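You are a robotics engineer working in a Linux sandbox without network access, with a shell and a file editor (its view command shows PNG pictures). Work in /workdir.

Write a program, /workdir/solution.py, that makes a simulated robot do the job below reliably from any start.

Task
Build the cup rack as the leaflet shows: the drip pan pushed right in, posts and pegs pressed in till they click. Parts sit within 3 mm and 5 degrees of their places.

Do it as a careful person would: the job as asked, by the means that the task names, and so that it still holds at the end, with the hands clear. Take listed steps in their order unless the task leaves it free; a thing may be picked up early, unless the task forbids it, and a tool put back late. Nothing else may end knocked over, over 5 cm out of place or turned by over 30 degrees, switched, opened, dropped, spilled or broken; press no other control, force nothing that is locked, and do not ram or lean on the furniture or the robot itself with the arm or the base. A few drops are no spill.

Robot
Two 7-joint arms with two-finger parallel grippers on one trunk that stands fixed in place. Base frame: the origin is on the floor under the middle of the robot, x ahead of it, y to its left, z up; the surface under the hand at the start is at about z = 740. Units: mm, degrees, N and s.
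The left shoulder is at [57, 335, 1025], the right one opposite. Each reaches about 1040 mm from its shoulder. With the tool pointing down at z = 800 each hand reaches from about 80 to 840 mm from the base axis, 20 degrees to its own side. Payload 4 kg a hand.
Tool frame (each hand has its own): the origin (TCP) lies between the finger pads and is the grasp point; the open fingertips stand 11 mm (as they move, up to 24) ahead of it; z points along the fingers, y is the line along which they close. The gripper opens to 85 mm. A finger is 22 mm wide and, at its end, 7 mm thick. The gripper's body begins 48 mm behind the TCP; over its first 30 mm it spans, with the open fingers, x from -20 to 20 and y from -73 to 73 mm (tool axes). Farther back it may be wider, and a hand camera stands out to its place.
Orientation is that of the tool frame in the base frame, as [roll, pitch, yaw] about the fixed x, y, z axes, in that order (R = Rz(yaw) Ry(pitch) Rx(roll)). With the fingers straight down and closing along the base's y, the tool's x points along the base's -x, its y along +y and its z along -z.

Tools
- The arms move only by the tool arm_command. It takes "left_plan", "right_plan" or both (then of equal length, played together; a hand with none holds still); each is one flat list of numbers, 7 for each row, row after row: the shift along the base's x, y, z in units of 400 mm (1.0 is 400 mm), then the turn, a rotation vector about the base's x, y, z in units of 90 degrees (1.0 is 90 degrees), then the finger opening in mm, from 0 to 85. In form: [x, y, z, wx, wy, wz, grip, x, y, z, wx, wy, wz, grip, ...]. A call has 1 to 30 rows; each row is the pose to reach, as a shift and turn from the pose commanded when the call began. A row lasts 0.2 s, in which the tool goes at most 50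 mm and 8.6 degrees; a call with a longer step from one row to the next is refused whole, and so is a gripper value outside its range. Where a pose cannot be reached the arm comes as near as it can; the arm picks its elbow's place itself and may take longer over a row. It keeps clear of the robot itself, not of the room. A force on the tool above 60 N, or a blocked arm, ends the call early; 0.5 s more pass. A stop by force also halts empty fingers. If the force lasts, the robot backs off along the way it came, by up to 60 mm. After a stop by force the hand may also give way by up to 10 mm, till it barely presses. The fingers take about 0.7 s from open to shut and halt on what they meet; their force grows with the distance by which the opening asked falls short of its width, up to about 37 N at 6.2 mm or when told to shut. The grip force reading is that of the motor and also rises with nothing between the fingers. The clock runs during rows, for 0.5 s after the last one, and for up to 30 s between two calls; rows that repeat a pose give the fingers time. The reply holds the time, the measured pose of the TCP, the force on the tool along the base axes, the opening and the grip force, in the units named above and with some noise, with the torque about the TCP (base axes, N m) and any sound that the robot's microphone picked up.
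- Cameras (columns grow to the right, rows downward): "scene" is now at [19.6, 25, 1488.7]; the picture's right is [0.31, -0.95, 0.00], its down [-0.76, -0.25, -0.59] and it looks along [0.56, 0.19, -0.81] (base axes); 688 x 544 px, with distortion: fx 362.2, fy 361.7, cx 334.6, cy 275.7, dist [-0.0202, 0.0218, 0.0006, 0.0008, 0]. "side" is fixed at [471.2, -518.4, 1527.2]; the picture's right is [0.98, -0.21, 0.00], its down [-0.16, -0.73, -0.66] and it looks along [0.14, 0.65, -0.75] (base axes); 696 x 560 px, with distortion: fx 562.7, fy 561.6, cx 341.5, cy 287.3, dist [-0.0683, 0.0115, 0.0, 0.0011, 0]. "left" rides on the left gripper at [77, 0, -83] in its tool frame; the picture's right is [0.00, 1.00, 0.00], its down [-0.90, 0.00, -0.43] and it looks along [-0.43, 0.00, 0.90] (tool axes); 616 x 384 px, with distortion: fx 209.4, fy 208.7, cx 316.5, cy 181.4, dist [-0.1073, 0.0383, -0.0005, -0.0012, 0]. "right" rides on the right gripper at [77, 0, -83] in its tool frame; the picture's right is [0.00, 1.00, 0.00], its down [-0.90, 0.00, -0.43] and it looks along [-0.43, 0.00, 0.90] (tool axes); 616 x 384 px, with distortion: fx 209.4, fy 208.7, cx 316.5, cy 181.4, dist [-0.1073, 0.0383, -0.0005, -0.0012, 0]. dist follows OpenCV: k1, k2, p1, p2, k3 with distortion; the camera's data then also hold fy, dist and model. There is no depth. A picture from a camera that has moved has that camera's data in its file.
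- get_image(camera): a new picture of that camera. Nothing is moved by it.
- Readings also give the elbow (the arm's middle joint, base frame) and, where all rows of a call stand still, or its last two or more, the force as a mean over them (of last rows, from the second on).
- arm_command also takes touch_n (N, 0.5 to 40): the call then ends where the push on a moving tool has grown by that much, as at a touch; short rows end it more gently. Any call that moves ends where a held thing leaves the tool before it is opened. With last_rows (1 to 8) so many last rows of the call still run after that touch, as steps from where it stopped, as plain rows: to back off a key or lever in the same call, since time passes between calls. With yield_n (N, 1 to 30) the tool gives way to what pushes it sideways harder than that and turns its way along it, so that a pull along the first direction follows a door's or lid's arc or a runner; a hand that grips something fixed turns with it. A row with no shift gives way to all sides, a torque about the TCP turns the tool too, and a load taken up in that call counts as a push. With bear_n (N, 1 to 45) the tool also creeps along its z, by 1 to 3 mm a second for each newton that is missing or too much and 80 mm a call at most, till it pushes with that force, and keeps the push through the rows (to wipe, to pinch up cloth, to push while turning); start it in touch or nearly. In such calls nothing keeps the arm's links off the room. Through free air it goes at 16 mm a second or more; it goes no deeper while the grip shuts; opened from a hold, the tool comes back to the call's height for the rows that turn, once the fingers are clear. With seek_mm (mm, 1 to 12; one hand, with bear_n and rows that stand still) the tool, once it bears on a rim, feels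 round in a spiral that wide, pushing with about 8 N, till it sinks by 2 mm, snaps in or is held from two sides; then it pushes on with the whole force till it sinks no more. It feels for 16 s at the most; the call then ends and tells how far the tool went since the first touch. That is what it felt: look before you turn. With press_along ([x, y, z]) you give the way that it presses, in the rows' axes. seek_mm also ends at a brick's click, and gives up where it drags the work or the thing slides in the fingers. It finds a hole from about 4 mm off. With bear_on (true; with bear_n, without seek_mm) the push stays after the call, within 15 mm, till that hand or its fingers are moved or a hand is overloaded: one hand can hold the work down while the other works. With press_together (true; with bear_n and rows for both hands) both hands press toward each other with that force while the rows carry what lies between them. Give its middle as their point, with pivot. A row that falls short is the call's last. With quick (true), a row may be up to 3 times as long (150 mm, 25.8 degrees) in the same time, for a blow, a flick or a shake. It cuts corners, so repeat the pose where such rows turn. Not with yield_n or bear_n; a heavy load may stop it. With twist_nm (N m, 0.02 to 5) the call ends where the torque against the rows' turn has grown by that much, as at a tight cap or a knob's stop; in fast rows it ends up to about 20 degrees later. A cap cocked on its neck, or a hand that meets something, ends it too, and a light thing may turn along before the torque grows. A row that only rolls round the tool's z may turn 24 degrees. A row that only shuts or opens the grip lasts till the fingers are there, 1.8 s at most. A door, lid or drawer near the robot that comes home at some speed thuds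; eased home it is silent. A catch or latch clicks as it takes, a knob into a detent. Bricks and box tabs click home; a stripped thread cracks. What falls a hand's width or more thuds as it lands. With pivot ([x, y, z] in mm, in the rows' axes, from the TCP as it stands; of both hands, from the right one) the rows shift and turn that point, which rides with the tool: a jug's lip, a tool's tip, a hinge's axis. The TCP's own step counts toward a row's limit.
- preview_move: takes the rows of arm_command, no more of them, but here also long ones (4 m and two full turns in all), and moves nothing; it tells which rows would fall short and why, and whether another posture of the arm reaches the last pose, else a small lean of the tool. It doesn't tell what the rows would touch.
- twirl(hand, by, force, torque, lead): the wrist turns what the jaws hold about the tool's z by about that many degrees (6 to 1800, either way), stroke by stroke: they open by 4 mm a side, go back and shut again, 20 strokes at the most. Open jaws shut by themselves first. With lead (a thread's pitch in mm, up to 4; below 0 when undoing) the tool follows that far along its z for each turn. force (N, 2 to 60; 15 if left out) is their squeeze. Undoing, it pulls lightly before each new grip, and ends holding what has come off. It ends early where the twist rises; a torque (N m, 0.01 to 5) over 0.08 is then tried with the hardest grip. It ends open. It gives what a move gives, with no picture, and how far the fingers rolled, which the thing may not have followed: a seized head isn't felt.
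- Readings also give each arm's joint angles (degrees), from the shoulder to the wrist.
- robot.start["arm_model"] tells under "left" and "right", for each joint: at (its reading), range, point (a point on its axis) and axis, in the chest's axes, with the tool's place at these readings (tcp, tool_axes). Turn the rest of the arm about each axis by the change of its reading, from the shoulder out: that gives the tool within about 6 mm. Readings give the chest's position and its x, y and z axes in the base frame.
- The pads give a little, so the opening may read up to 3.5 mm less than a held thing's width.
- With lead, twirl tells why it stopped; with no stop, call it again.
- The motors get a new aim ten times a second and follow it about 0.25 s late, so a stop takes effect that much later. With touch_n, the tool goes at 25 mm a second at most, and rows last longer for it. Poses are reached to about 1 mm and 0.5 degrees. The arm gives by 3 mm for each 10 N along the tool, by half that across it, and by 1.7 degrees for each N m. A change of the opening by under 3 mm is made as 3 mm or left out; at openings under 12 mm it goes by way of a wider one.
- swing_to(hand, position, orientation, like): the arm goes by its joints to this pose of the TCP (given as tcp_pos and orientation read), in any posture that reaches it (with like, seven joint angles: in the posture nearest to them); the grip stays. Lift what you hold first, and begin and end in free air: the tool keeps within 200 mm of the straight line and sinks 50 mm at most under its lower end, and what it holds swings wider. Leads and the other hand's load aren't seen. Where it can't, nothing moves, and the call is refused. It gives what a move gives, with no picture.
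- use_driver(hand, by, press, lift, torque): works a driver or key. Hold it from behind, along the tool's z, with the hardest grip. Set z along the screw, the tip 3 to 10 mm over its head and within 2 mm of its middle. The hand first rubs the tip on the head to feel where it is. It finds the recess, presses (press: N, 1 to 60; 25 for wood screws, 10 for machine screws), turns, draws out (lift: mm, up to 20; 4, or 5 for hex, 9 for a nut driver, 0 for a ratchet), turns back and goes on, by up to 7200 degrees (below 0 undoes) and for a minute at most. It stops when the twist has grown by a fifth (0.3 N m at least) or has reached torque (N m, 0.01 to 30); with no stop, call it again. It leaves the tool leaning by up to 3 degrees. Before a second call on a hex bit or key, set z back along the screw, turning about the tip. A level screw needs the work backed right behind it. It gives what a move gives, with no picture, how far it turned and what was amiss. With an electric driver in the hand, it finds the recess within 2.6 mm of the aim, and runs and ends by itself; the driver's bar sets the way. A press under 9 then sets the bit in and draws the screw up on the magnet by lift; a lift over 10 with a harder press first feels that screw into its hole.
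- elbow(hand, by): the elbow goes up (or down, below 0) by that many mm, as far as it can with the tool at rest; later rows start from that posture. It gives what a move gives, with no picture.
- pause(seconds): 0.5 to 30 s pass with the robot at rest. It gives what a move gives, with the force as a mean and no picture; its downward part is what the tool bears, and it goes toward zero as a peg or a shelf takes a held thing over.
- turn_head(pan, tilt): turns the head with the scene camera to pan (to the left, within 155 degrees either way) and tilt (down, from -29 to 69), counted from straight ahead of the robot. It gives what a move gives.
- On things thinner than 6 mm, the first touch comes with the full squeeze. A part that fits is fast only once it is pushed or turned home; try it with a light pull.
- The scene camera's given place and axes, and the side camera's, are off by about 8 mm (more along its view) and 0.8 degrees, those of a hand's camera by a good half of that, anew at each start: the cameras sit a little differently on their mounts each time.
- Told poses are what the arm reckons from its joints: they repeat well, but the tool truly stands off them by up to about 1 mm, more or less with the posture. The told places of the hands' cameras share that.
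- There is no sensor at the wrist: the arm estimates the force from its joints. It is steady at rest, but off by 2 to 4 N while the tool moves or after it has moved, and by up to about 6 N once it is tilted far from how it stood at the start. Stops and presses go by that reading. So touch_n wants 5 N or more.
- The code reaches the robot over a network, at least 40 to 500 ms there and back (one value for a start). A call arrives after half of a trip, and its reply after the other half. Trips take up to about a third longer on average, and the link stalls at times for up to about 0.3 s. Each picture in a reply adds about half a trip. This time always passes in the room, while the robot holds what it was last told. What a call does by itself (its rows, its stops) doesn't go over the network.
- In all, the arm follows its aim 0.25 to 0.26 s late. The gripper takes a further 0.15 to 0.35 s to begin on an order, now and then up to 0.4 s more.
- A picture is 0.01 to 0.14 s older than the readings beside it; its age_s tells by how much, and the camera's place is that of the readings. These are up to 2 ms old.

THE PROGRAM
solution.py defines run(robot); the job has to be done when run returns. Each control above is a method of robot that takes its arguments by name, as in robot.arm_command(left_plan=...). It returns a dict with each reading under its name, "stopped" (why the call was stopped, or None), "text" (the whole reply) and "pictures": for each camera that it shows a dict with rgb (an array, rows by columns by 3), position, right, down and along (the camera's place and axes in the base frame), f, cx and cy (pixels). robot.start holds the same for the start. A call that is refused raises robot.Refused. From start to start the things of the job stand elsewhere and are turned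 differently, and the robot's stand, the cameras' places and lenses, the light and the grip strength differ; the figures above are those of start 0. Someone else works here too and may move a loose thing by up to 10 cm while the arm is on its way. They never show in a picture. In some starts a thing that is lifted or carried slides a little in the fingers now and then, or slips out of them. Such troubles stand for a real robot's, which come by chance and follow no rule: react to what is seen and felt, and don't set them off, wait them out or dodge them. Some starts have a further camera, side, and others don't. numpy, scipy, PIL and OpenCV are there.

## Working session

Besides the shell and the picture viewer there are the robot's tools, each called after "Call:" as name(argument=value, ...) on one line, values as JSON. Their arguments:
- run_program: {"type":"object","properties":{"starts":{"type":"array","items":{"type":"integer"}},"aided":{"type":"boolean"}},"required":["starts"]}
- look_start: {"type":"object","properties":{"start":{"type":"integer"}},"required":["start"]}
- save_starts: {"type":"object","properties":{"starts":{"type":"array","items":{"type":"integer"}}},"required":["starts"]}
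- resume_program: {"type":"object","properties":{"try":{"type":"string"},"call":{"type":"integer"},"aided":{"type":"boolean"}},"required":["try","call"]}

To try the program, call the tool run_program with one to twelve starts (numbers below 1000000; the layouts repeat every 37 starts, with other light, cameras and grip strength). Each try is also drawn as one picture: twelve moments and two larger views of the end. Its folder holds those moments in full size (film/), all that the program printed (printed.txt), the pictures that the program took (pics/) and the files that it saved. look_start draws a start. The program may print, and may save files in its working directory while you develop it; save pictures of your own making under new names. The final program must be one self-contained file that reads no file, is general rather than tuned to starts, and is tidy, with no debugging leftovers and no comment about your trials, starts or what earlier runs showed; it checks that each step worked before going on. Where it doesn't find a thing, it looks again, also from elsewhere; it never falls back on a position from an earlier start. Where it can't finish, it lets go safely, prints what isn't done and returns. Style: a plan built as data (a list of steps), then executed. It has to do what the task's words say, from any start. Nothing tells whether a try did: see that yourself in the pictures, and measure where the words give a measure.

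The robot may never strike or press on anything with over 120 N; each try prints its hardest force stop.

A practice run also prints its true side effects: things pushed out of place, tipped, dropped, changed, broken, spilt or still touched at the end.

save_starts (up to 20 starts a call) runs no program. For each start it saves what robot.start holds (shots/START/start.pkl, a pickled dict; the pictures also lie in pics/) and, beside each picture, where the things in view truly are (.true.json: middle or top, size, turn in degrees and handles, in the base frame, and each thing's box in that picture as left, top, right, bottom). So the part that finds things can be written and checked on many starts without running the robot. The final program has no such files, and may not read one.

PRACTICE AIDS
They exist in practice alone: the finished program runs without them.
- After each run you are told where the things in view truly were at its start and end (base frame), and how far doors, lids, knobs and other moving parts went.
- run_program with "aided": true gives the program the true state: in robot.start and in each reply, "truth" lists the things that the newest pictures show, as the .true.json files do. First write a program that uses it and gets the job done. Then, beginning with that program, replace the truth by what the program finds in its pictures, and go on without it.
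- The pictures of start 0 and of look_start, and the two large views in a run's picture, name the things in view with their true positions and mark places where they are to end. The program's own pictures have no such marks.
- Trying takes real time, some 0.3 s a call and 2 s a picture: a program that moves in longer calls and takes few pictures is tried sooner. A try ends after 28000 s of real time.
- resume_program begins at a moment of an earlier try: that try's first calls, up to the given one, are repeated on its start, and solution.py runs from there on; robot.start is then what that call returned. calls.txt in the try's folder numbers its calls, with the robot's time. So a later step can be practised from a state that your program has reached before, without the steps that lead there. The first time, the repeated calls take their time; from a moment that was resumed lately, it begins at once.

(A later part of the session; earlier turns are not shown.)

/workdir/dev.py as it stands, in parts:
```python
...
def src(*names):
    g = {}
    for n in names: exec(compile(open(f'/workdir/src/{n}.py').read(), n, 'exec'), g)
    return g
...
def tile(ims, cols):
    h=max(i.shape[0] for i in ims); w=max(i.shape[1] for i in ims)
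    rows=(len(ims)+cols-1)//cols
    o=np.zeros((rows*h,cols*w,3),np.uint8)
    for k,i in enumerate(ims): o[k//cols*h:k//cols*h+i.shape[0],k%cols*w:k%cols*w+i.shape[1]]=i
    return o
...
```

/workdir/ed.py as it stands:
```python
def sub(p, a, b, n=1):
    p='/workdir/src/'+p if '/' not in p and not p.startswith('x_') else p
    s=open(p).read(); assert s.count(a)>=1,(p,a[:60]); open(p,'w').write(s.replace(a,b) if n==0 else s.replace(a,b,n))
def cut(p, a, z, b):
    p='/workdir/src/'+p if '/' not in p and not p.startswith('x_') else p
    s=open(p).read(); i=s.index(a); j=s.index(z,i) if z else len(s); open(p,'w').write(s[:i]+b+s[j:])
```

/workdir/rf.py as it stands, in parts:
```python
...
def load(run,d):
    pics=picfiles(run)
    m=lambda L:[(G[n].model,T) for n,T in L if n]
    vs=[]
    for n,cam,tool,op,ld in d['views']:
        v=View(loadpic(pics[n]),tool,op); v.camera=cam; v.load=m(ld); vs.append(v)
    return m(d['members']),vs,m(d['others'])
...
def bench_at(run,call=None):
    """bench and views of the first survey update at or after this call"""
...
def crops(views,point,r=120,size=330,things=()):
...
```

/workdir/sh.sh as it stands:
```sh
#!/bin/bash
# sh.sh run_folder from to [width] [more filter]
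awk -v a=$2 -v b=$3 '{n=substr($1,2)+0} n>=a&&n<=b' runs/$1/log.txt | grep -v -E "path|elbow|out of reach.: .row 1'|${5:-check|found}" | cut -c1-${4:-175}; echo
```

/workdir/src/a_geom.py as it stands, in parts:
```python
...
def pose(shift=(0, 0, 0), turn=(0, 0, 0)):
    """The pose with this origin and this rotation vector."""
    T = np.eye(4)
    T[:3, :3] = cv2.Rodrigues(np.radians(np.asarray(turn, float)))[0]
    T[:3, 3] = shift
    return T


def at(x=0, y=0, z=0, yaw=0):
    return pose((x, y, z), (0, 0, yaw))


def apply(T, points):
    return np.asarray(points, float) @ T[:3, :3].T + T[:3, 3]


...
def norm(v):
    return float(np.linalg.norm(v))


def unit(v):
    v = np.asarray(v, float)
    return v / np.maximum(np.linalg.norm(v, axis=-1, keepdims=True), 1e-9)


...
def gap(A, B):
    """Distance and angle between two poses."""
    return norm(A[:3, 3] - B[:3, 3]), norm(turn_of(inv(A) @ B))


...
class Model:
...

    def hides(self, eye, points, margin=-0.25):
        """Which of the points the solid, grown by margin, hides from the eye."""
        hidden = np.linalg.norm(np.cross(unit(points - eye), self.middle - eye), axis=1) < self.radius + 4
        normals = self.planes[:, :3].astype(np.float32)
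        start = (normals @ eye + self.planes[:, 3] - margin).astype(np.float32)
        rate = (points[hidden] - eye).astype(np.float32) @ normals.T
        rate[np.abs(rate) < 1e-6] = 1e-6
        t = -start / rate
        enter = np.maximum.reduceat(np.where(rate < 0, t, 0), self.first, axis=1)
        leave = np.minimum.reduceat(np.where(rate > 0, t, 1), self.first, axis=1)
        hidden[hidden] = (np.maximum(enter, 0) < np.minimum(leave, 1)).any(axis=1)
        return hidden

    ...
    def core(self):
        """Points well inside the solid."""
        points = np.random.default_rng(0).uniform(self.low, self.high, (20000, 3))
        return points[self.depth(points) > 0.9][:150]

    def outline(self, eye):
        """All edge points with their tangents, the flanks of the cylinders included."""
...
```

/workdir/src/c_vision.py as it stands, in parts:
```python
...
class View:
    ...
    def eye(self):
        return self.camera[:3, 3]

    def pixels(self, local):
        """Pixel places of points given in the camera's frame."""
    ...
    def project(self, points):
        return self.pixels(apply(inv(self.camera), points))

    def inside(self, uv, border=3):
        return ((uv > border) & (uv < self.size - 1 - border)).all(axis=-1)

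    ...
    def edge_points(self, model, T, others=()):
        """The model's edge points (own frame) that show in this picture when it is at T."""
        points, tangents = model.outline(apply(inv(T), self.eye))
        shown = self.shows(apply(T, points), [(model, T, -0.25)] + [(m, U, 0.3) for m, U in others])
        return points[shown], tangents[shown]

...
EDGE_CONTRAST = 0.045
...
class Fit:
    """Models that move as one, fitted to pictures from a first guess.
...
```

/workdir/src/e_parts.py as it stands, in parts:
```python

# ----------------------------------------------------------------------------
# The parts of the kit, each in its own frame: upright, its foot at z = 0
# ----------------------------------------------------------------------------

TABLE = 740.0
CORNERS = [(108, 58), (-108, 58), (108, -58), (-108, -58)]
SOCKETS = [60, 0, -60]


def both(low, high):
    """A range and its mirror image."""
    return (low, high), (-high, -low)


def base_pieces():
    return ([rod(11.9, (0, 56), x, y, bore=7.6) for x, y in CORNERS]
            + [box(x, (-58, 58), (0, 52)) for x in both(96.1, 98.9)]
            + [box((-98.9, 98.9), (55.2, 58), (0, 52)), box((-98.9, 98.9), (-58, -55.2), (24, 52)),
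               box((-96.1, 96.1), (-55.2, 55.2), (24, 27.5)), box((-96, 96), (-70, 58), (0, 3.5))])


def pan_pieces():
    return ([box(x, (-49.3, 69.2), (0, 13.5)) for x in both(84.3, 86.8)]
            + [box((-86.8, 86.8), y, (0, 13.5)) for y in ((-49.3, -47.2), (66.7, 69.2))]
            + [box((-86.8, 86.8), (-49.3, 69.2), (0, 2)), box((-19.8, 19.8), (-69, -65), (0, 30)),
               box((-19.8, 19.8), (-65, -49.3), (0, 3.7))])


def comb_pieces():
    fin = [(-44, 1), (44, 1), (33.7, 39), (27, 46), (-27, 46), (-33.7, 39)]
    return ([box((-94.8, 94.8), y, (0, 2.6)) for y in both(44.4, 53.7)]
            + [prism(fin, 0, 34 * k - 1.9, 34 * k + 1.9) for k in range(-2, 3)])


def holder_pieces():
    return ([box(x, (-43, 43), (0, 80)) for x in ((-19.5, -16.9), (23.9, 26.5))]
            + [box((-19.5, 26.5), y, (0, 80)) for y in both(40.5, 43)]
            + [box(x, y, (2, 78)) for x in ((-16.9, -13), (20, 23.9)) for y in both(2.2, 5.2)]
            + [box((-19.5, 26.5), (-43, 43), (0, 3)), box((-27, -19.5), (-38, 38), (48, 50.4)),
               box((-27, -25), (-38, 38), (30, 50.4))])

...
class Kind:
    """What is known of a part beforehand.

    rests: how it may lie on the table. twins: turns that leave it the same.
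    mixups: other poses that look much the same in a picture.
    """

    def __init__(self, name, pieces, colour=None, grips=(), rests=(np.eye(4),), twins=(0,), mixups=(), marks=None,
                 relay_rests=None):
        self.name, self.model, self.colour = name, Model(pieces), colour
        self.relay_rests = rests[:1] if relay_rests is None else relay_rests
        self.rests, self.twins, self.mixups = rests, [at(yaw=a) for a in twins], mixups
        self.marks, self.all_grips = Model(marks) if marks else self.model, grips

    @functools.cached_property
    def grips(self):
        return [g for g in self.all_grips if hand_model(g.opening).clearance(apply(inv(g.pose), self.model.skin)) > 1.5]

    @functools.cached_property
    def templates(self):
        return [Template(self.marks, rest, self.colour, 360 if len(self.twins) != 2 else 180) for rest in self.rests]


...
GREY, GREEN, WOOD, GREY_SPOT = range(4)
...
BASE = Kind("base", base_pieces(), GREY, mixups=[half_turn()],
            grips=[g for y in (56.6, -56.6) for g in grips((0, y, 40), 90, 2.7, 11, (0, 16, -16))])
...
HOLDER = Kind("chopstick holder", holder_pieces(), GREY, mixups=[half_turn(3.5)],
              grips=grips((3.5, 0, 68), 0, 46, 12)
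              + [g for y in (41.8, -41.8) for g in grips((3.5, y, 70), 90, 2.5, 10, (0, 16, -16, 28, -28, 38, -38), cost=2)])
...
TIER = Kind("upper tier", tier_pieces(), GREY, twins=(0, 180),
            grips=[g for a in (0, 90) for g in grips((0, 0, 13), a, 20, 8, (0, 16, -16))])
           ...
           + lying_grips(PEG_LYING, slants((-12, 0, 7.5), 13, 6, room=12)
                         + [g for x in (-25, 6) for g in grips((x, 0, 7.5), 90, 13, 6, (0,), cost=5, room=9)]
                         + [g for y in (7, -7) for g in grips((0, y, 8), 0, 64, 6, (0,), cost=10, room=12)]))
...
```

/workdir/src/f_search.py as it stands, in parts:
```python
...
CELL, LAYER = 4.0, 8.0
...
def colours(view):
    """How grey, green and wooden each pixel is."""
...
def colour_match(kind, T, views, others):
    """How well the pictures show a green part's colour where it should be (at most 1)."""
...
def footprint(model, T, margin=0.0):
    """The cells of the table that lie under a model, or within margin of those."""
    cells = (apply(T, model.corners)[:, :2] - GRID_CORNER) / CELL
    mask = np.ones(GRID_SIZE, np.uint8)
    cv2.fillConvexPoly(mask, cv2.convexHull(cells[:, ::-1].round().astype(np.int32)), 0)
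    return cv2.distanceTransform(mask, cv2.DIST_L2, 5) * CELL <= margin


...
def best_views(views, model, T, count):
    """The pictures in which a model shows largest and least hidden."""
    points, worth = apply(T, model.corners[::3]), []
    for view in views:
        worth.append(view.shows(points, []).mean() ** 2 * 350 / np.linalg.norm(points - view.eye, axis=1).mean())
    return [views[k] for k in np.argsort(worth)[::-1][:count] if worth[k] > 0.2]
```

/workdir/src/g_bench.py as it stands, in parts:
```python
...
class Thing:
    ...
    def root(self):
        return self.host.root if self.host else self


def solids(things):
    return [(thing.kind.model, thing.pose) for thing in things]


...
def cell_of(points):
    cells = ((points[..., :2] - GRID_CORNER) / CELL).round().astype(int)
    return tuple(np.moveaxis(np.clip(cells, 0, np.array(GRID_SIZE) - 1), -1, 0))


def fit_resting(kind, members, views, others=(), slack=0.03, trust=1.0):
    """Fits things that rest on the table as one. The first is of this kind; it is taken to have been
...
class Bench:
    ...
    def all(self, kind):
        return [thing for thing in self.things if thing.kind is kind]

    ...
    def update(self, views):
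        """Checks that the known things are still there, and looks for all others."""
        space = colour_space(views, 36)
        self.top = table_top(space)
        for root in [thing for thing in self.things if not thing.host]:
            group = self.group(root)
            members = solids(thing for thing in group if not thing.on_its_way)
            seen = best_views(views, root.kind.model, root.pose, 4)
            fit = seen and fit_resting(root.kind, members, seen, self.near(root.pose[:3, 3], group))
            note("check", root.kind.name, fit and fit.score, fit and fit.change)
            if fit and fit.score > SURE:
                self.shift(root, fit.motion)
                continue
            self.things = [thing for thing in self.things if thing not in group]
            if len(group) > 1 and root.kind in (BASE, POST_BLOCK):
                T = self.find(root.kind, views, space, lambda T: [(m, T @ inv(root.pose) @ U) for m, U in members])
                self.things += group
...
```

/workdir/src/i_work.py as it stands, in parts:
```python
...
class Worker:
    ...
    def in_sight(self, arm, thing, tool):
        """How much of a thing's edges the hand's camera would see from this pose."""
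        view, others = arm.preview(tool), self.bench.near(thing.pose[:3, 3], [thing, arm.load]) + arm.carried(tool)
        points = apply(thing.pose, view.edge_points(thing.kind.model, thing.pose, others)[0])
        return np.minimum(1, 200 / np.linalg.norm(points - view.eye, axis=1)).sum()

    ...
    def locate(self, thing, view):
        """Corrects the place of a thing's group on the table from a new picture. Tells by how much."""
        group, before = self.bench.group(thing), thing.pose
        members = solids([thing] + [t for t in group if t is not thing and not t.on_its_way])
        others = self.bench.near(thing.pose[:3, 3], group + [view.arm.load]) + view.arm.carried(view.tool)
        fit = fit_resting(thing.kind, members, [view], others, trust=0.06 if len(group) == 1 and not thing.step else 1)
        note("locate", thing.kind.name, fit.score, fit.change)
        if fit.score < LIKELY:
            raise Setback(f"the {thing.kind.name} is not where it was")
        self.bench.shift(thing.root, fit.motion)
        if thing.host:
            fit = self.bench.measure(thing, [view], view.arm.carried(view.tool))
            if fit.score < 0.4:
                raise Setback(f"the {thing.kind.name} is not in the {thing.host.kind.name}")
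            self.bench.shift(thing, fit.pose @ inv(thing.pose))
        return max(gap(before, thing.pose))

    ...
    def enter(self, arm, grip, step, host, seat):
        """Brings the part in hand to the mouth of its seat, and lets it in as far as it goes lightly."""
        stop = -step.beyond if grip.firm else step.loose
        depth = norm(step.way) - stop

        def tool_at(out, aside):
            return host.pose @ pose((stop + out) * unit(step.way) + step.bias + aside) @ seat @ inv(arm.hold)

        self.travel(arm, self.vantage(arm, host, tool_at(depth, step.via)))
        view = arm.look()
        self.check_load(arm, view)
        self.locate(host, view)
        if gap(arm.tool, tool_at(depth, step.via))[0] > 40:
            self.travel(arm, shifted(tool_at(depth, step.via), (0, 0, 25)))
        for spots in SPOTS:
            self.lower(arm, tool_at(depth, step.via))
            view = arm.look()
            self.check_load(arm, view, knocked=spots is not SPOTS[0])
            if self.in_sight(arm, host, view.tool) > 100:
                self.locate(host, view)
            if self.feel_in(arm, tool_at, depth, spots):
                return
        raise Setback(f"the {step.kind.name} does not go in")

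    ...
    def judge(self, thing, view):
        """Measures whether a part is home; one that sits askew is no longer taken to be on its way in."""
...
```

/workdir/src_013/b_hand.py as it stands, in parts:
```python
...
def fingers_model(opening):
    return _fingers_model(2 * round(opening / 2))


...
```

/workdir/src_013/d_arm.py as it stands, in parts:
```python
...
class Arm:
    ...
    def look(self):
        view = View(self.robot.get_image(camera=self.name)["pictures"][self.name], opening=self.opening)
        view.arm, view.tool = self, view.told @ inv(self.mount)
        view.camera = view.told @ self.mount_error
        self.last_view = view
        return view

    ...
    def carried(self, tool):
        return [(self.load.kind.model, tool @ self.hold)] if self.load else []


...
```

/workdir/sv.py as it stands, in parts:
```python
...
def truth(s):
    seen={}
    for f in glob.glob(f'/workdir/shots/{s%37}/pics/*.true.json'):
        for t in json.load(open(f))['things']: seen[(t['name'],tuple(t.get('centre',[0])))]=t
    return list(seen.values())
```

View /workdir/v/a.png

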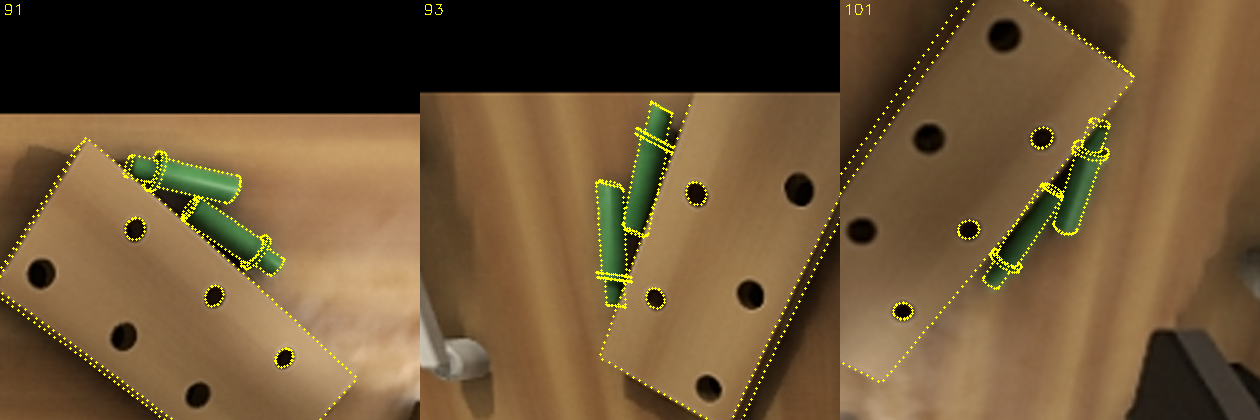

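```bash
cd /workdir && python3 - <<'E'
from ed import *
sub('e_parts.py','for x in (-25, 6) for g','for x in (-25, 2) for g')
sub('i_work.py','''        members = solids([thing] + [t for t in group if t is not thing and not t.on_its_way])
        others = self.bench.near(thing.pose[:3, 3], group + [view.arm.load]) + view.arm.carried(view.tool)
        fit = fit_resting(thing.kind, members, [view], others,''','''        members = [thing] + [t for t in group if t is not thing and not t.on_its_way]
        others = self.bench.near(thing.pose[:3, 3], members + [view.arm.load]) + view.arm.carried(view.tool)
        fit = fit_resting(thing.kind, solids(members), [view], others,''')
sub('i_work.py','''        view = arm.look()
        self.locate(host, view)
        self.judge(thing, view)''','''        view = arm.look()
        if self.in_sight(arm, host, view.tool) > 100:
            self.locate(host, view)
        self.judge(thing, view)''')
sub('g_bench.py','''            members = solids(thing for thing in group if not thing.on_its_way)
            seen = best_views(views, root.kind.model, root.pose, 4)
            fit = seen and fit_resting(root.kind, members, seen, self.near(root.pose[:3, 3], group))''','''            steady = [thing for thing in group if not thing.on_its_way]
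            members, seen = solids(steady), best_views(views, root.kind.model, root.pose, 4)
            fit = seen and fit_resting(root.kind, members, seen, self.near(root.pose[:3, 3], steady))''')
sub('f_search.py','return cv2.distanceTransform(mask, cv2.DIST_L2, 5) * CELL <= margin','return cv2.distanceTransform(mask, cv2.DIST_L2, 5) <= margin / CELL')
cut('a_geom.py','    def hides(self','    @functools.cached_property\n    def skin','''    def hits(self, eye, points, margin=-0.25):
        """At what share of the way from the eye to each point the solid, grown by margin, is met (else 1)."""
        near = np.linalg.norm(np.cross(unit(points - eye), self.middle - eye), axis=1) < self.radius + 4
        normals = self.planes[:, :3].astype(np.float32)
        start = (normals @ eye + self.planes[:, 3] - margin).astype(np.float32)
        rate = (points[near] - eye).astype(np.float32) @ normals.T
        rate[np.abs(rate) < 1e-6] = 1e-6
        t = -start / rate
        enter = np.maximum(0, np.maximum.reduceat(np.where(rate < 0, t, 0), self.first, axis=1))
        leave = np.minimum(1, np.minimum.reduceat(np.where(rate > 0, t, 1), self.first, axis=1))
        shares = np.ones(len(points))
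        shares[near] = np.where(enter < leave, enter, 1).min(axis=1)
        return shares

    def hides(self, eye, points, margin=-0.25):
        return self.hits(eye, points, margin) < 1

''')
open('src/f_strays.py','w').write('''
# ----------------------------------------------------------------------------
# Finding a part that has fallen and may lie in any way, on anything
# ----------------------------------------------------------------------------

VOXEL = 3.0
PAIRS = np.triu_indices(3)


def products(directions):
    """Six numbers for each direction; the dot product of two such is their squared cosine."""
    return directions[..., PAIRS[0]] * directions[..., PAIRS[1]] * np.where(PAIRS[0] == PAIRS[1], 1, 2 ** 0.5)


def unexplained(view, things, top, colour):
    """What a picture shows that the known things don't account for.

    For each pixel: how much speaks for a further part of this colour, the way its edge runs, and a
    count of one. Also how far each pixel sees.
    """
    u, v = np.meshgrid(*[np.arange(0.5, n, 2) for n in view.size])
    flat = cv2.undistortPoints(np.c_[u.ravel(), v.ravel()][:, None], view.lens, view.dist)[:, 0]
    ends = apply(view.camera, 800 * unit(np.c_[flat, np.ones(len(flat))]))
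    shares = np.clip((view.eye[2] - TABLE) / np.maximum(view.eye[2] - ends[:, 2], 1e-3), 0, 1)
    expected = ~top[cell_of(view.eye + shares[:, None] * (ends - view.eye))]
    hand = fingers_model(view.opening).hides(apply(inv(view.tool), view.eye), apply(inv(view.tool), ends), 2.0)
    new_edge = np.ones(view.size[::-1], np.float32)
    for thing in things:
        model, T = thing.kind.model, thing.pose
        met = model.hits(apply(inv(T), view.eye), apply(inv(T), ends))
        expected = np.where(met < shares, thing.kind.colour is not None and (thing.kind.colour == GREEN) == (colour == GREEN), expected)
        shares = np.minimum(shares, met)
        points, tangents = view.edge_points(model, T, solids(t for t in things if t is not thing))
        dashes = view.project(apply(T, points[:, None] + [[-2], [2]] * tangents[:, None]))
        cv2.polylines(new_edge, list(dashes.round().astype(np.int32)), False, 0, 3)

    def full(values):
        return cv2.resize(values.reshape(*u.shape, -1).astype(np.float32), tuple(view.size))

    own = colours(view)[..., GREEN if colour == GREEN else GREY]
    speaks = own * (1 - cv2.dilate(full(expected), np.ones((5, 5)))) - (1 - own) * (0.3 if colour == GREY_SPOT else 1)
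    tone = np.log(view.tone + 25)
    slopes = np.stack([cv2.Sobel(tone, -1, *d) / 8 for d in ((1, 0), (0, 1))], axis=-1)
    slope = np.take_along_axis(slopes, (slopes ** 2).sum(axis=3).argmax(axis=2)[..., None, None], 2)[:, :, 0]
    strength = (slope ** 2).sum(axis=2) / ((slope ** 2).sum(axis=2) + EDGE_CONTRAST ** 2) * new_edge
    across = unit(np.dstack([slope, -(slope * full(flat)).sum(axis=2)])) @ view.camera[:3, :3].T
    along = np.cross(across, unit(full(ends) - view.eye))
    edges = cv2.GaussianBlur((strength[..., None] * (products(along) - products(across))).astype(np.float32), (0, 0), 1.3)
    return np.dstack([speaks, edges, np.ones_like(own)]), full(np.where(hand, 0, 800 * shares))


class Traces:
    """The unexplained colours and edges of several pictures, gathered in the space round a spot."""

    def __init__(self, kind, spot, views, things, top):
        reach = 90 + kind.model.radius
        self.kind, self.corner = kind, np.r_[spot[:2] - reach, TABLE - 2 * VOXEL]
        self.shape = np.array([2 * reach, 2 * reach, 250]) // VOXEL
        self.shape = self.shape.astype(int)
        self.voxels = (self.corner + VOXEL * np.indices(self.shape).reshape(3, -1).T).astype(np.float32)
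        sums = np.zeros((len(self.voxels), 8), np.float32)
        for view in views:
            maps, sight = unexplained(view, things, top, kind.colour)
            local = apply(inv(view.camera), self.voxels)
            uv = view.pixels(local)
            shown = np.flatnonzero(view.inside(uv) & (local[:, 2] > 15))
            u, v = uv[shown].round().astype(int).T
            open_to_view = np.linalg.norm(local[shown], axis=1) < sight[v, u] + 3
            sums[shown[open_to_view]] += maps[v[open_to_view], u[open_to_view]]
        self.colour, self.edges = sums[:, 0] / (sums[:, 7] + 1.5), sums[:, 1:7] / (sums[:, 7:] + 1.5)
        self.colour[self.voxels[:, 2] < TABLE - 1] = -1
        chance = np.random.default_rng(0)
        outlines = [kind.model.outline(1000 * np.array([np.cos(a), np.sin(a), 0])) for a in np.arange(4) * np.pi / 4]
        points, tangents = (np.vstack(column) for column in zip(*outlines))
        picked = chance.permutation(len(points))[:110]
        self.points, self.tangents, self.core = points[picked], tangents[picked], kind.model.core[:50]

    def scores(self, turns, middles):
        """How well the part accounts for the traces, for each of many turns and places of its middle."""
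        def index(points):
            moved = (points - self.kind.model.middle) @ turns.transpose(0, 2, 1) + middles[:, None]
            cells = ((moved - self.corner) / VOXEL + 0.5).astype(int)
            return np.ravel_multi_index(np.moveaxis(cells, 2, 0), self.shape, mode="clip")

        edges = (self.edges[index(self.points)] * products(self.tangents @ turns.transpose(0, 2, 1))).sum(axis=2)
        return 2.5 * edges.mean(axis=1) + self.colour[index(self.core)].mean(axis=1)

    def guesses(self, count):
        """Poses that account best for the traces, found by letting many climb at random."""
        chance = np.random.default_rng()
        promise = np.maximum(0, self.colour + 2 * np.linalg.norm(self.edges, axis=1)) ** 4 + 1e-9
        turns = Rotation.random(30000, chance).as_matrix()
        middles = (self.voxels[chance.choice(len(promise), len(turns), p=promise / promise.sum())]
                   - (turns @ (self.core - self.kind.model.middle)[chance.integers(50, size=len(turns)), :, None])[..., 0])
        scores = self.scores(turns, middles)
        for stride, climbers in zip(np.geomspace(9, 1, 24), np.geomspace(700, 120, 24).astype(int)):
            best = np.argsort(-scores)[:climbers].repeat(16)
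            size = stride * chance.uniform(0.2, 1, (len(best), 1)) * (np.arange(len(best)) % 16 > 0)[:, None]
            turns = Rotation.from_rotvec(size * chance.normal(size=(len(best), 3)) * 1.5 / self.kind.model.radius).as_matrix() @ turns[best]
            middles = middles[best] + size * chance.normal(size=(len(best), 3))
            scores = self.scores(turns, middles)
            best = scores.reshape(-1, 16).argmax(axis=1) + 16 * np.arange(climbers)
            turns, middles, scores = turns[best], middles[best], scores[best]
        poses = []
        for k in np.argsort(-scores):
            T = pose(middles[k] - turns[k] @ self.kind.model.middle)
            T[:3, :3] = turns[k]
            if len(poses) < count and all(min(np.dot(gap(T @ twin, U), (1, 0.5)) for twin in self.kind.twins) > 14 for U in poses):
                poses.append(T)
        return poses

    def score(self, T):
        return self.scores(T[None, :3, :3], apply(T, self.kind.model.middle)[None])[0]
''')
E
cat > t20.py <<'E'
"""t20.py RUN call KIND x y : hunt test"""
import rf, time
from rf import *
G=src('a_geom','b_hand','c_vision','d_arm','e_parts','f_search','f_strays','g_bench'); rf.__dict__.update(G); rf.G=G; globals().update(G)
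def truth_at(run,call):
    f=open(f'runs/{run}/truth.pkl','rb'); last=None
    try:
        while True:
            n,t=pickle.load(f)
            if n<=call: last=t
    except EOFError: return last
def test(run,call,kind,spot,show=True):
    b,views=rf.bench_at(run,call); b.things=[t for t in b.things if not (t.kind is kind and not t.host and norm(t.pose[:2,3]-spot)<120)]
    t0=time.time(); P=np.r_[spot,TABLE+40]
    vs=best_views(views,HOLDER.model,pose(P),10); near=[t for t in b.things if norm(t.pose[:2,3]-spot)<400]
    tr=Traces(kind,P,vs,near,b.top); t1=time.time(); gs=tr.guesses(10); t2=time.time(); out=[]
    for T in gs:
        seen=best_views(views,kind.model,T,5)
        if not seen: continue
        f=Fit([(kind.model,T)],seen,T@pose(kind.model.middle),[4,4,4,5,5,5],(5,4,3,2,2),solids(near))
        out.append((f.score*colour_match(kind,f.pose,seen,solids(near)),tr.score(f.pose),tr.score(T),f.pose))
    out.sort(key=lambda e:-e[0]-e[1]/3)
    print(run,kind.name,len(vs),f'{t1-t0:.1f} {t2-t1:.1f} {time.time()-t2:.1f}s',' | '.join(f'{a:.2f} {b:.2f} {c:.2f}' for a,b,c,_ in out[:4]),apply(out[0][3],kind.model.middle).round(),out[0][3][2,:3].round(2))
    return crops(views,apply(out[0][3],kind.model.middle),kind.model.radius+25,300,[(kind.model,out[0][3])])[:2]
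if __name__=='__main__':
    a=sys.argv[1:]; ims=[]
    for run,call,kind,x,y in zip(*[a[k::5] for k in range(5)]): ims+=test(run,int(call),G[kind],np.array([float(x),float(y)]))
    cv2.imwrite('v/a.png',tile(ims,4))
E
for r in 013_start0 013_start36 013_start29 013_start6 016_start0 017_start20; do echo $r; grep -E "DROP|look round" runs/$r/log.txt | cut -c1-90 | head -4; ls runs/$r | grep bench | sed 's/bench//; s/.pkl//' | sort -n | tr '\n' ' '; echo; done
```

```text
013_start0
#312 536s look round [449.1 154.8] ['peg']
#389 662s look round [449.7 153.9] ['peg']
#425 732s look round [728.3 162.1] ['peg']
#457 798s look round [401.2 428.8] ['peg']
21 312 328 352 389 402 425 434 457 473 497 511 534 549 
013_start36
#281 573s look round [621.1 12.5] ['post']
#319 656s look round [621.1 12.5] ['post']
#353 724s look round [728.3 162.1] ['post']
#386 793s look round [401.2 428.8] ['post']
23 195 281 296 319 330 353 363 386 402 426 439 462 489 505 
013_start29
21 169 210 237 277 316 360 401 
013_start6
#138 270s look round [892.2 -203.8] ['chopstick holder']
#162 314s look round [892.2 -203.8] ['chopstick holder']
#193 376s look round [728.3 162.1] ['chopstick holder']
#225 447s look round [401.2 428.8] ['chopstick holder']
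21 138 140 162 171 193 202 225 240 264 272 294 309 
016_start0
#203 298s look round [380.2 369.5] ['saucer comb']
#239 371s look round [380.2 369.5] ['saucer comb']
#279 455s look round [728.3 162.1] ['saucer comb']
#312 531s look round [401.2 428.8] ['saucer comb']
21 92 203 216 239 255 279 289 312 327 351 367 391 407 
017_start20
#445 872s DROP upper tier [334.9 118.8 926.2] [335.3 119.6 881.2]
#468 901s look round [334.9 118.8] ['upper tier']
21 245 283 320 363 399 435 468 
```

```bash
cd /workdir && python3 t20.py 013_start0 402 PEG 449 154 013_start36 296 POST 640 20 013_start6 171 HOLDER 900 -240 016_start0 216 COMB 400 120 2>&1 | tail -12
```

```text
013_start0 peg 10 2.8 1.8 0.1s 0.72 0.89 0.93 [435. 177. 909.] [0.32 0.94 0.11]
013_start36 post 10 2.4 1.8 0.6s 0.37 0.99 1.05 | 0.40 0.89 1.01 | 0.38 0.94 1.04 | 0.36 1.00 1.05 [808. 150. 753.] [-0.27  0.96 -0.09]
013_start6 chopstick holder 6 1.3 1.7 0.9s 0.20 0.88 0.91 | 0.20 0.86 0.89 | 0.21 0.81 0.87 | 0.22 0.78 0.88 [ 724. -354.  783.] [0.06 1.   0.01]
016_start0 saucer comb 6 2.0 1.9 1.4s 0.76 0.92 0.97 | 0.76 0.92 0.91 | 0.63 0.93 0.85 | 0.45 0.83 0.87 [391. 108. 807.] [-0.16 -0.    0.99]
```

View /workdir/v/a.png

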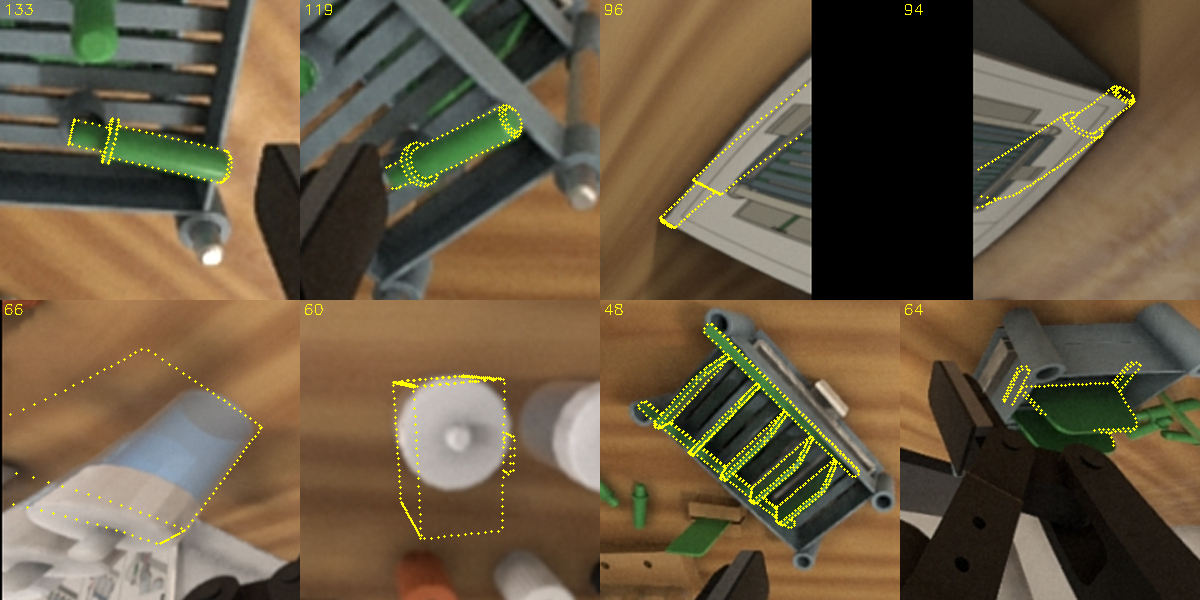

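```bash
cd /workdir && python3 - <<'E'
from ed import *
sub('f_strays.py','def __init__(self, kind, spot, views, things, top):','def __init__(self, kind, spot, views, things, top, clutter):')
sub('f_strays.py','''        self.colour[self.voxels[:, 2] < TABLE - 1] = -1
''','''        barred = self.voxels[:, 2] < TABLE - 1 + cv2.dilate(clutter + 12 * (clutter > 0), np.ones((3, 3)))[cell_of(self.voxels)]
        self.colour[barred], self.edges[barred] = -1, 0
''')
E
sed -i 's/near,b.top)/near,b.top,b.clutter.astype(np.float32))/' t20.py; sed -i 's/cv2.dilate(clutter + 12 \* (clutter > 0)/cv2.dilate(np.where(clutter > 0, clutter + 12, clutter)/' src/f_strays.py
python3 t20.py 013_start36 296 POST 621 12 013_start6 171 HOLDER 892 -204 013_start29 237 COMB 420 140 017_start20 468 TIER 335 119 2>&1 | tail -12
```

```text
013_start36 post 10 2.6 1.8 0.6s 0.61 0.90 1.01 | 0.47 0.74 0.87 | 0.42 0.76 0.81 | 0.38 0.76 0.83 [694.  29. 762.] [-0.95 -0.22 -0.2 ]
013_start6 chopstick holder 6 1.4 1.8 0.9s 0.72 0.71 0.72 | 0.55 0.80 0.82 | 0.54 0.80 0.72 | 0.49 0.70 0.72 [ 937. -306.  784.] [-0.02 -1.   -0.  ]
013_start29 saucer comb 7 2.5 2.0 1.4s 0.76 0.52 0.56 | 0.64 0.38 0.44 | 0.47 0.38 0.43 | 0.42 0.42 0.44 [408. 123. 818.] [-0.02  0.    1.  ]
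017_start20 upper tier 4 1.7 2.0 1.3s 0.21 0.38 0.38 | 0.23 0.32 0.36 | 0.20 0.37 0.40 | 0.20 0.37 0.38 [ 595. -164.  946.] [-0.05  0.11  0.99]
```

View /workdir/v/a.png

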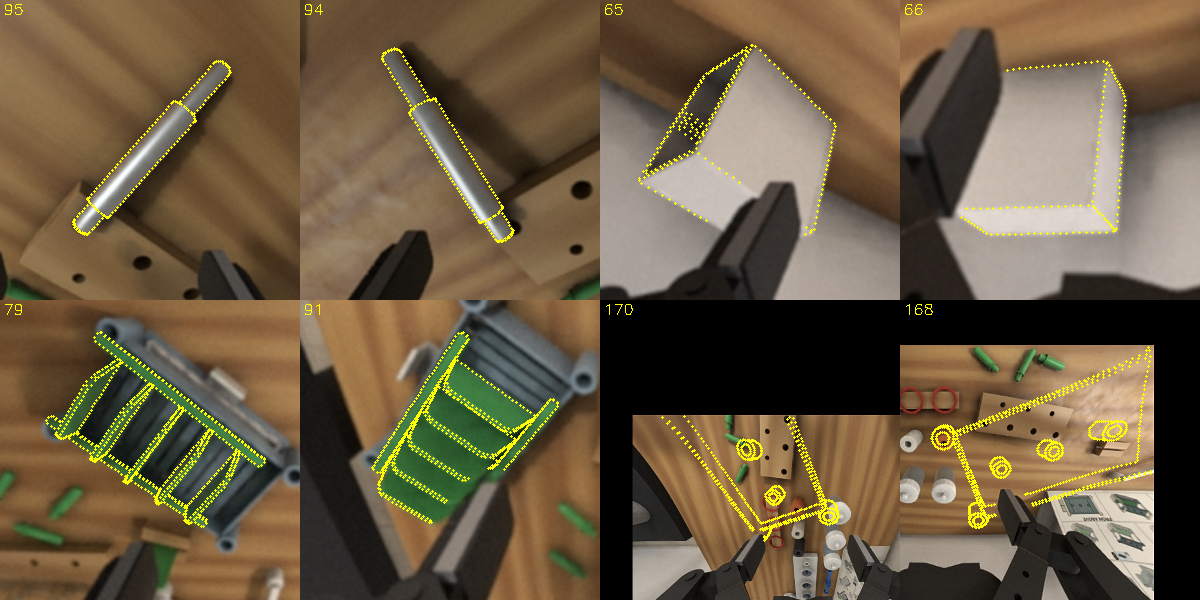

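```bash
cd /workdir && python3 - <<'E'
from ed import *
sub('f_strays.py','''        self.colour[barred], self.edges[barred] = -1, 0
''','''        barred |= np.pad(np.zeros(self.shape - 2, bool), 1, constant_values=True).ravel()
        self.colour[barred], self.edges[barred] = -1, 0
''')
E
python3 t20.py 017_start20 468 TIER 335 119 017_start20 435 TIER 335 119 017_start0 500 TIER 400 120 017_start0 500 POST 400 120 2>&1 | tail -12;  ./sh.sh 017_start20 440 477 150 "measure|check|found"
```

```text
017_start20 upper tier 4 1.8 2.2 0.3s 0.66 0.06 0.10 | 0.38 0.08 0.09 | 0.38 0.06 0.09 | 0.39 0.00 0.07 [217. 165. 843.] [-0.43 -0.86  0.28]
Traceback (most recent call last):
  File "/workdir/t20.py", line 27, in <module>
    for run,call,kind,x,y in zip(*[a[k::5] for k in range(5)]): ims+=test(run,int(call),G[kind],np.array([float(x),float(y)]))
                                                                     ~~~~^^^^^^^^^^^^^^^^^^^^^^^^^^^^^^^^^^^^^^^^^^^^^^^^^^^^^
  File "/workdir/t20.py", line 13, in test
    b,views=rf.bench_at(run,call); b.things=[t for t in b.things if not (t.kind is kind and not t.host and norm(t.pose[:2,3]-spot)<120)]
            ~~~~~~~~~~~^^^^^^^^^^
  File "/workdir/rf.py", line 24, in bench_at
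    ns=sorted(int(f.split('bench')[-1][:-4]) for f in glob.glob(f'runs/{run}/bench*.pkl')); n=ns[-1] if call is None else min(k for k in ns if k>=call)
                                                                                                                          ~~~^^^^^^^^^^^^^^^^^^^^^^^^^^
ValueError: min() iterable argument is empty
#440 865s travel right [313.4 122.9 970.4] (0.64 0.15) [45.4 36.1 -42.2 82.2 41.0 74.4 75.5]
#441 865s locate upper tier 0.75 [0.3 0.3 0.0 0.0 0.0 0.0]
#443 869s lower [-0.3 0.9 0.2] [-0.1 0.2 -1.3]
#444 871s grip 19.20 [0.0 0.2 -1.1] 26.40
#445 872s DROP upper tier [334.9 118.8 926.2] [335.3 119.6 881.2]
#445 872s SETBACK the upper tier has slipped out of the fingers
#468 901s look round [334.9 118.8] ['upper tier']
#470 912s travel right [440.0 -620.0 1040.0] (0.24 0.24) [-47.4 24.9 -15.9 76.7 6.9 79.4 121.7]
#473 925s travel left [295.0 116.7 933.8] (1.23 0.39) [11.5 13.2 -36.1 117.6 10.0 52.4 124.3]
#476 929s travel left [324.5 80.2 872.9] (40.11 5.64) [24.1 20.4 -22.2 111.3 7.1 53.9 59.0]
#476 929s SETBACK the left hand does not get to its place
#477 933s travel left [440.0 620.0 1040.0] (1.75 1.42) [-32.5 22.8 8.6 79.0 -4.3 77.2 131.1]
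#477 933s end 861.58
```

View /workdir/v/a.png

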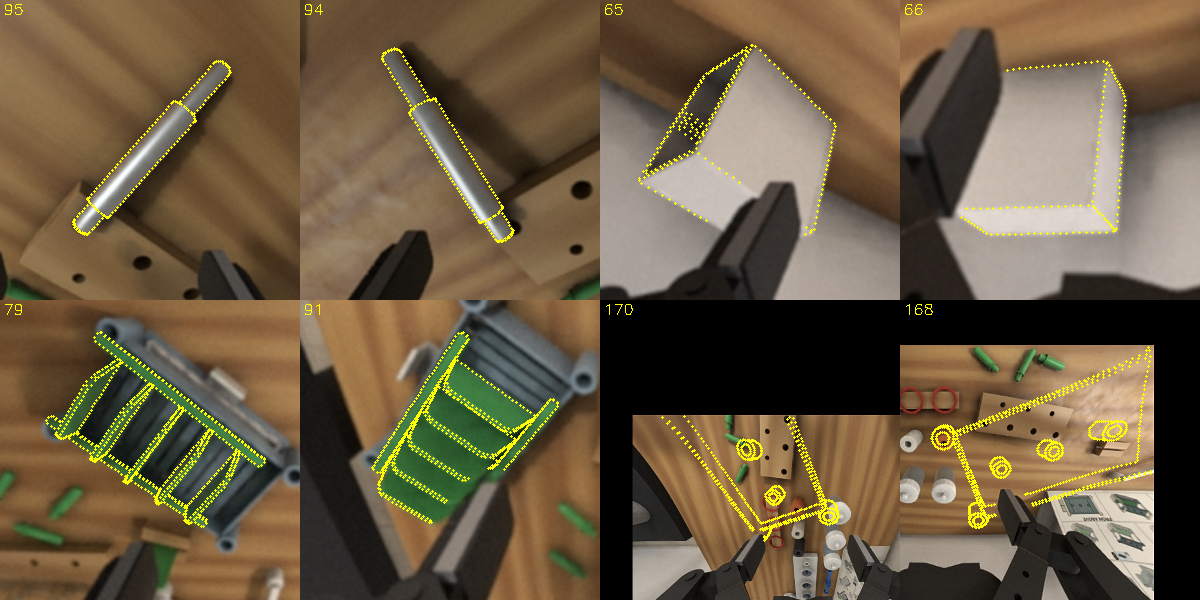

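```bash
cd /workdir && cat > t21.py <<'E'
from t20 import *
b,views=rf.bench_at('017_start20',468); print([t.kind.name for t in b.things])
base=b.all(BASE)[0]; T=base.pose@at(z=141); print(T[:3,3])
vs=best_views(views,TIER.model,T,10); print(len(vs))
tr=Traces(TIER,T[:3,3],vs,b.things,b.top,b.clutter.astype(np.float32)); print(tr.score(T), b.clutter[cell_of(T[:3,3])], b.top[cell_of(T[:3,3])])
f=Fit([(TIER.model,T)],vs[:5],T@pose(TIER.model.middle),[4,4,4,5,5,5],(5,4,3,2,2),solids(b.things)); print(f.score,f.change.round(1),tr.score(f.pose))
m,s=unexplained(vs[0],b.things,b.top,GREY)
a=np.hstack([vs[0].rgb[:,:,::-1],np.dstack([np.clip(-m[...,0],0,1)*120,np.clip(m[...,0],0,1)*160,np.clip(np.linalg.norm(m[...,1:7],axis=2),0,1)*255]).astype(np.uint8)])
cv2.imwrite('v/a.png',a)
E
python3 t21.py
```

```text
['carrying bar', 'carrying bar', 'post block', 'divider block', 'peg', 'peg', 'peg', 'base', 'saucer comb', 'drip pan', 'chopstick holder', 'divider', 'post', 'post', 'post', 'post']
[334.52787784 119.78583393 881.        ]
2
0.41745353771545746 0.0 True
0.8061239628156363 [ 0.8  0.3  0.2  0.2 -0.  -0.2] 0.4171695854631079
```

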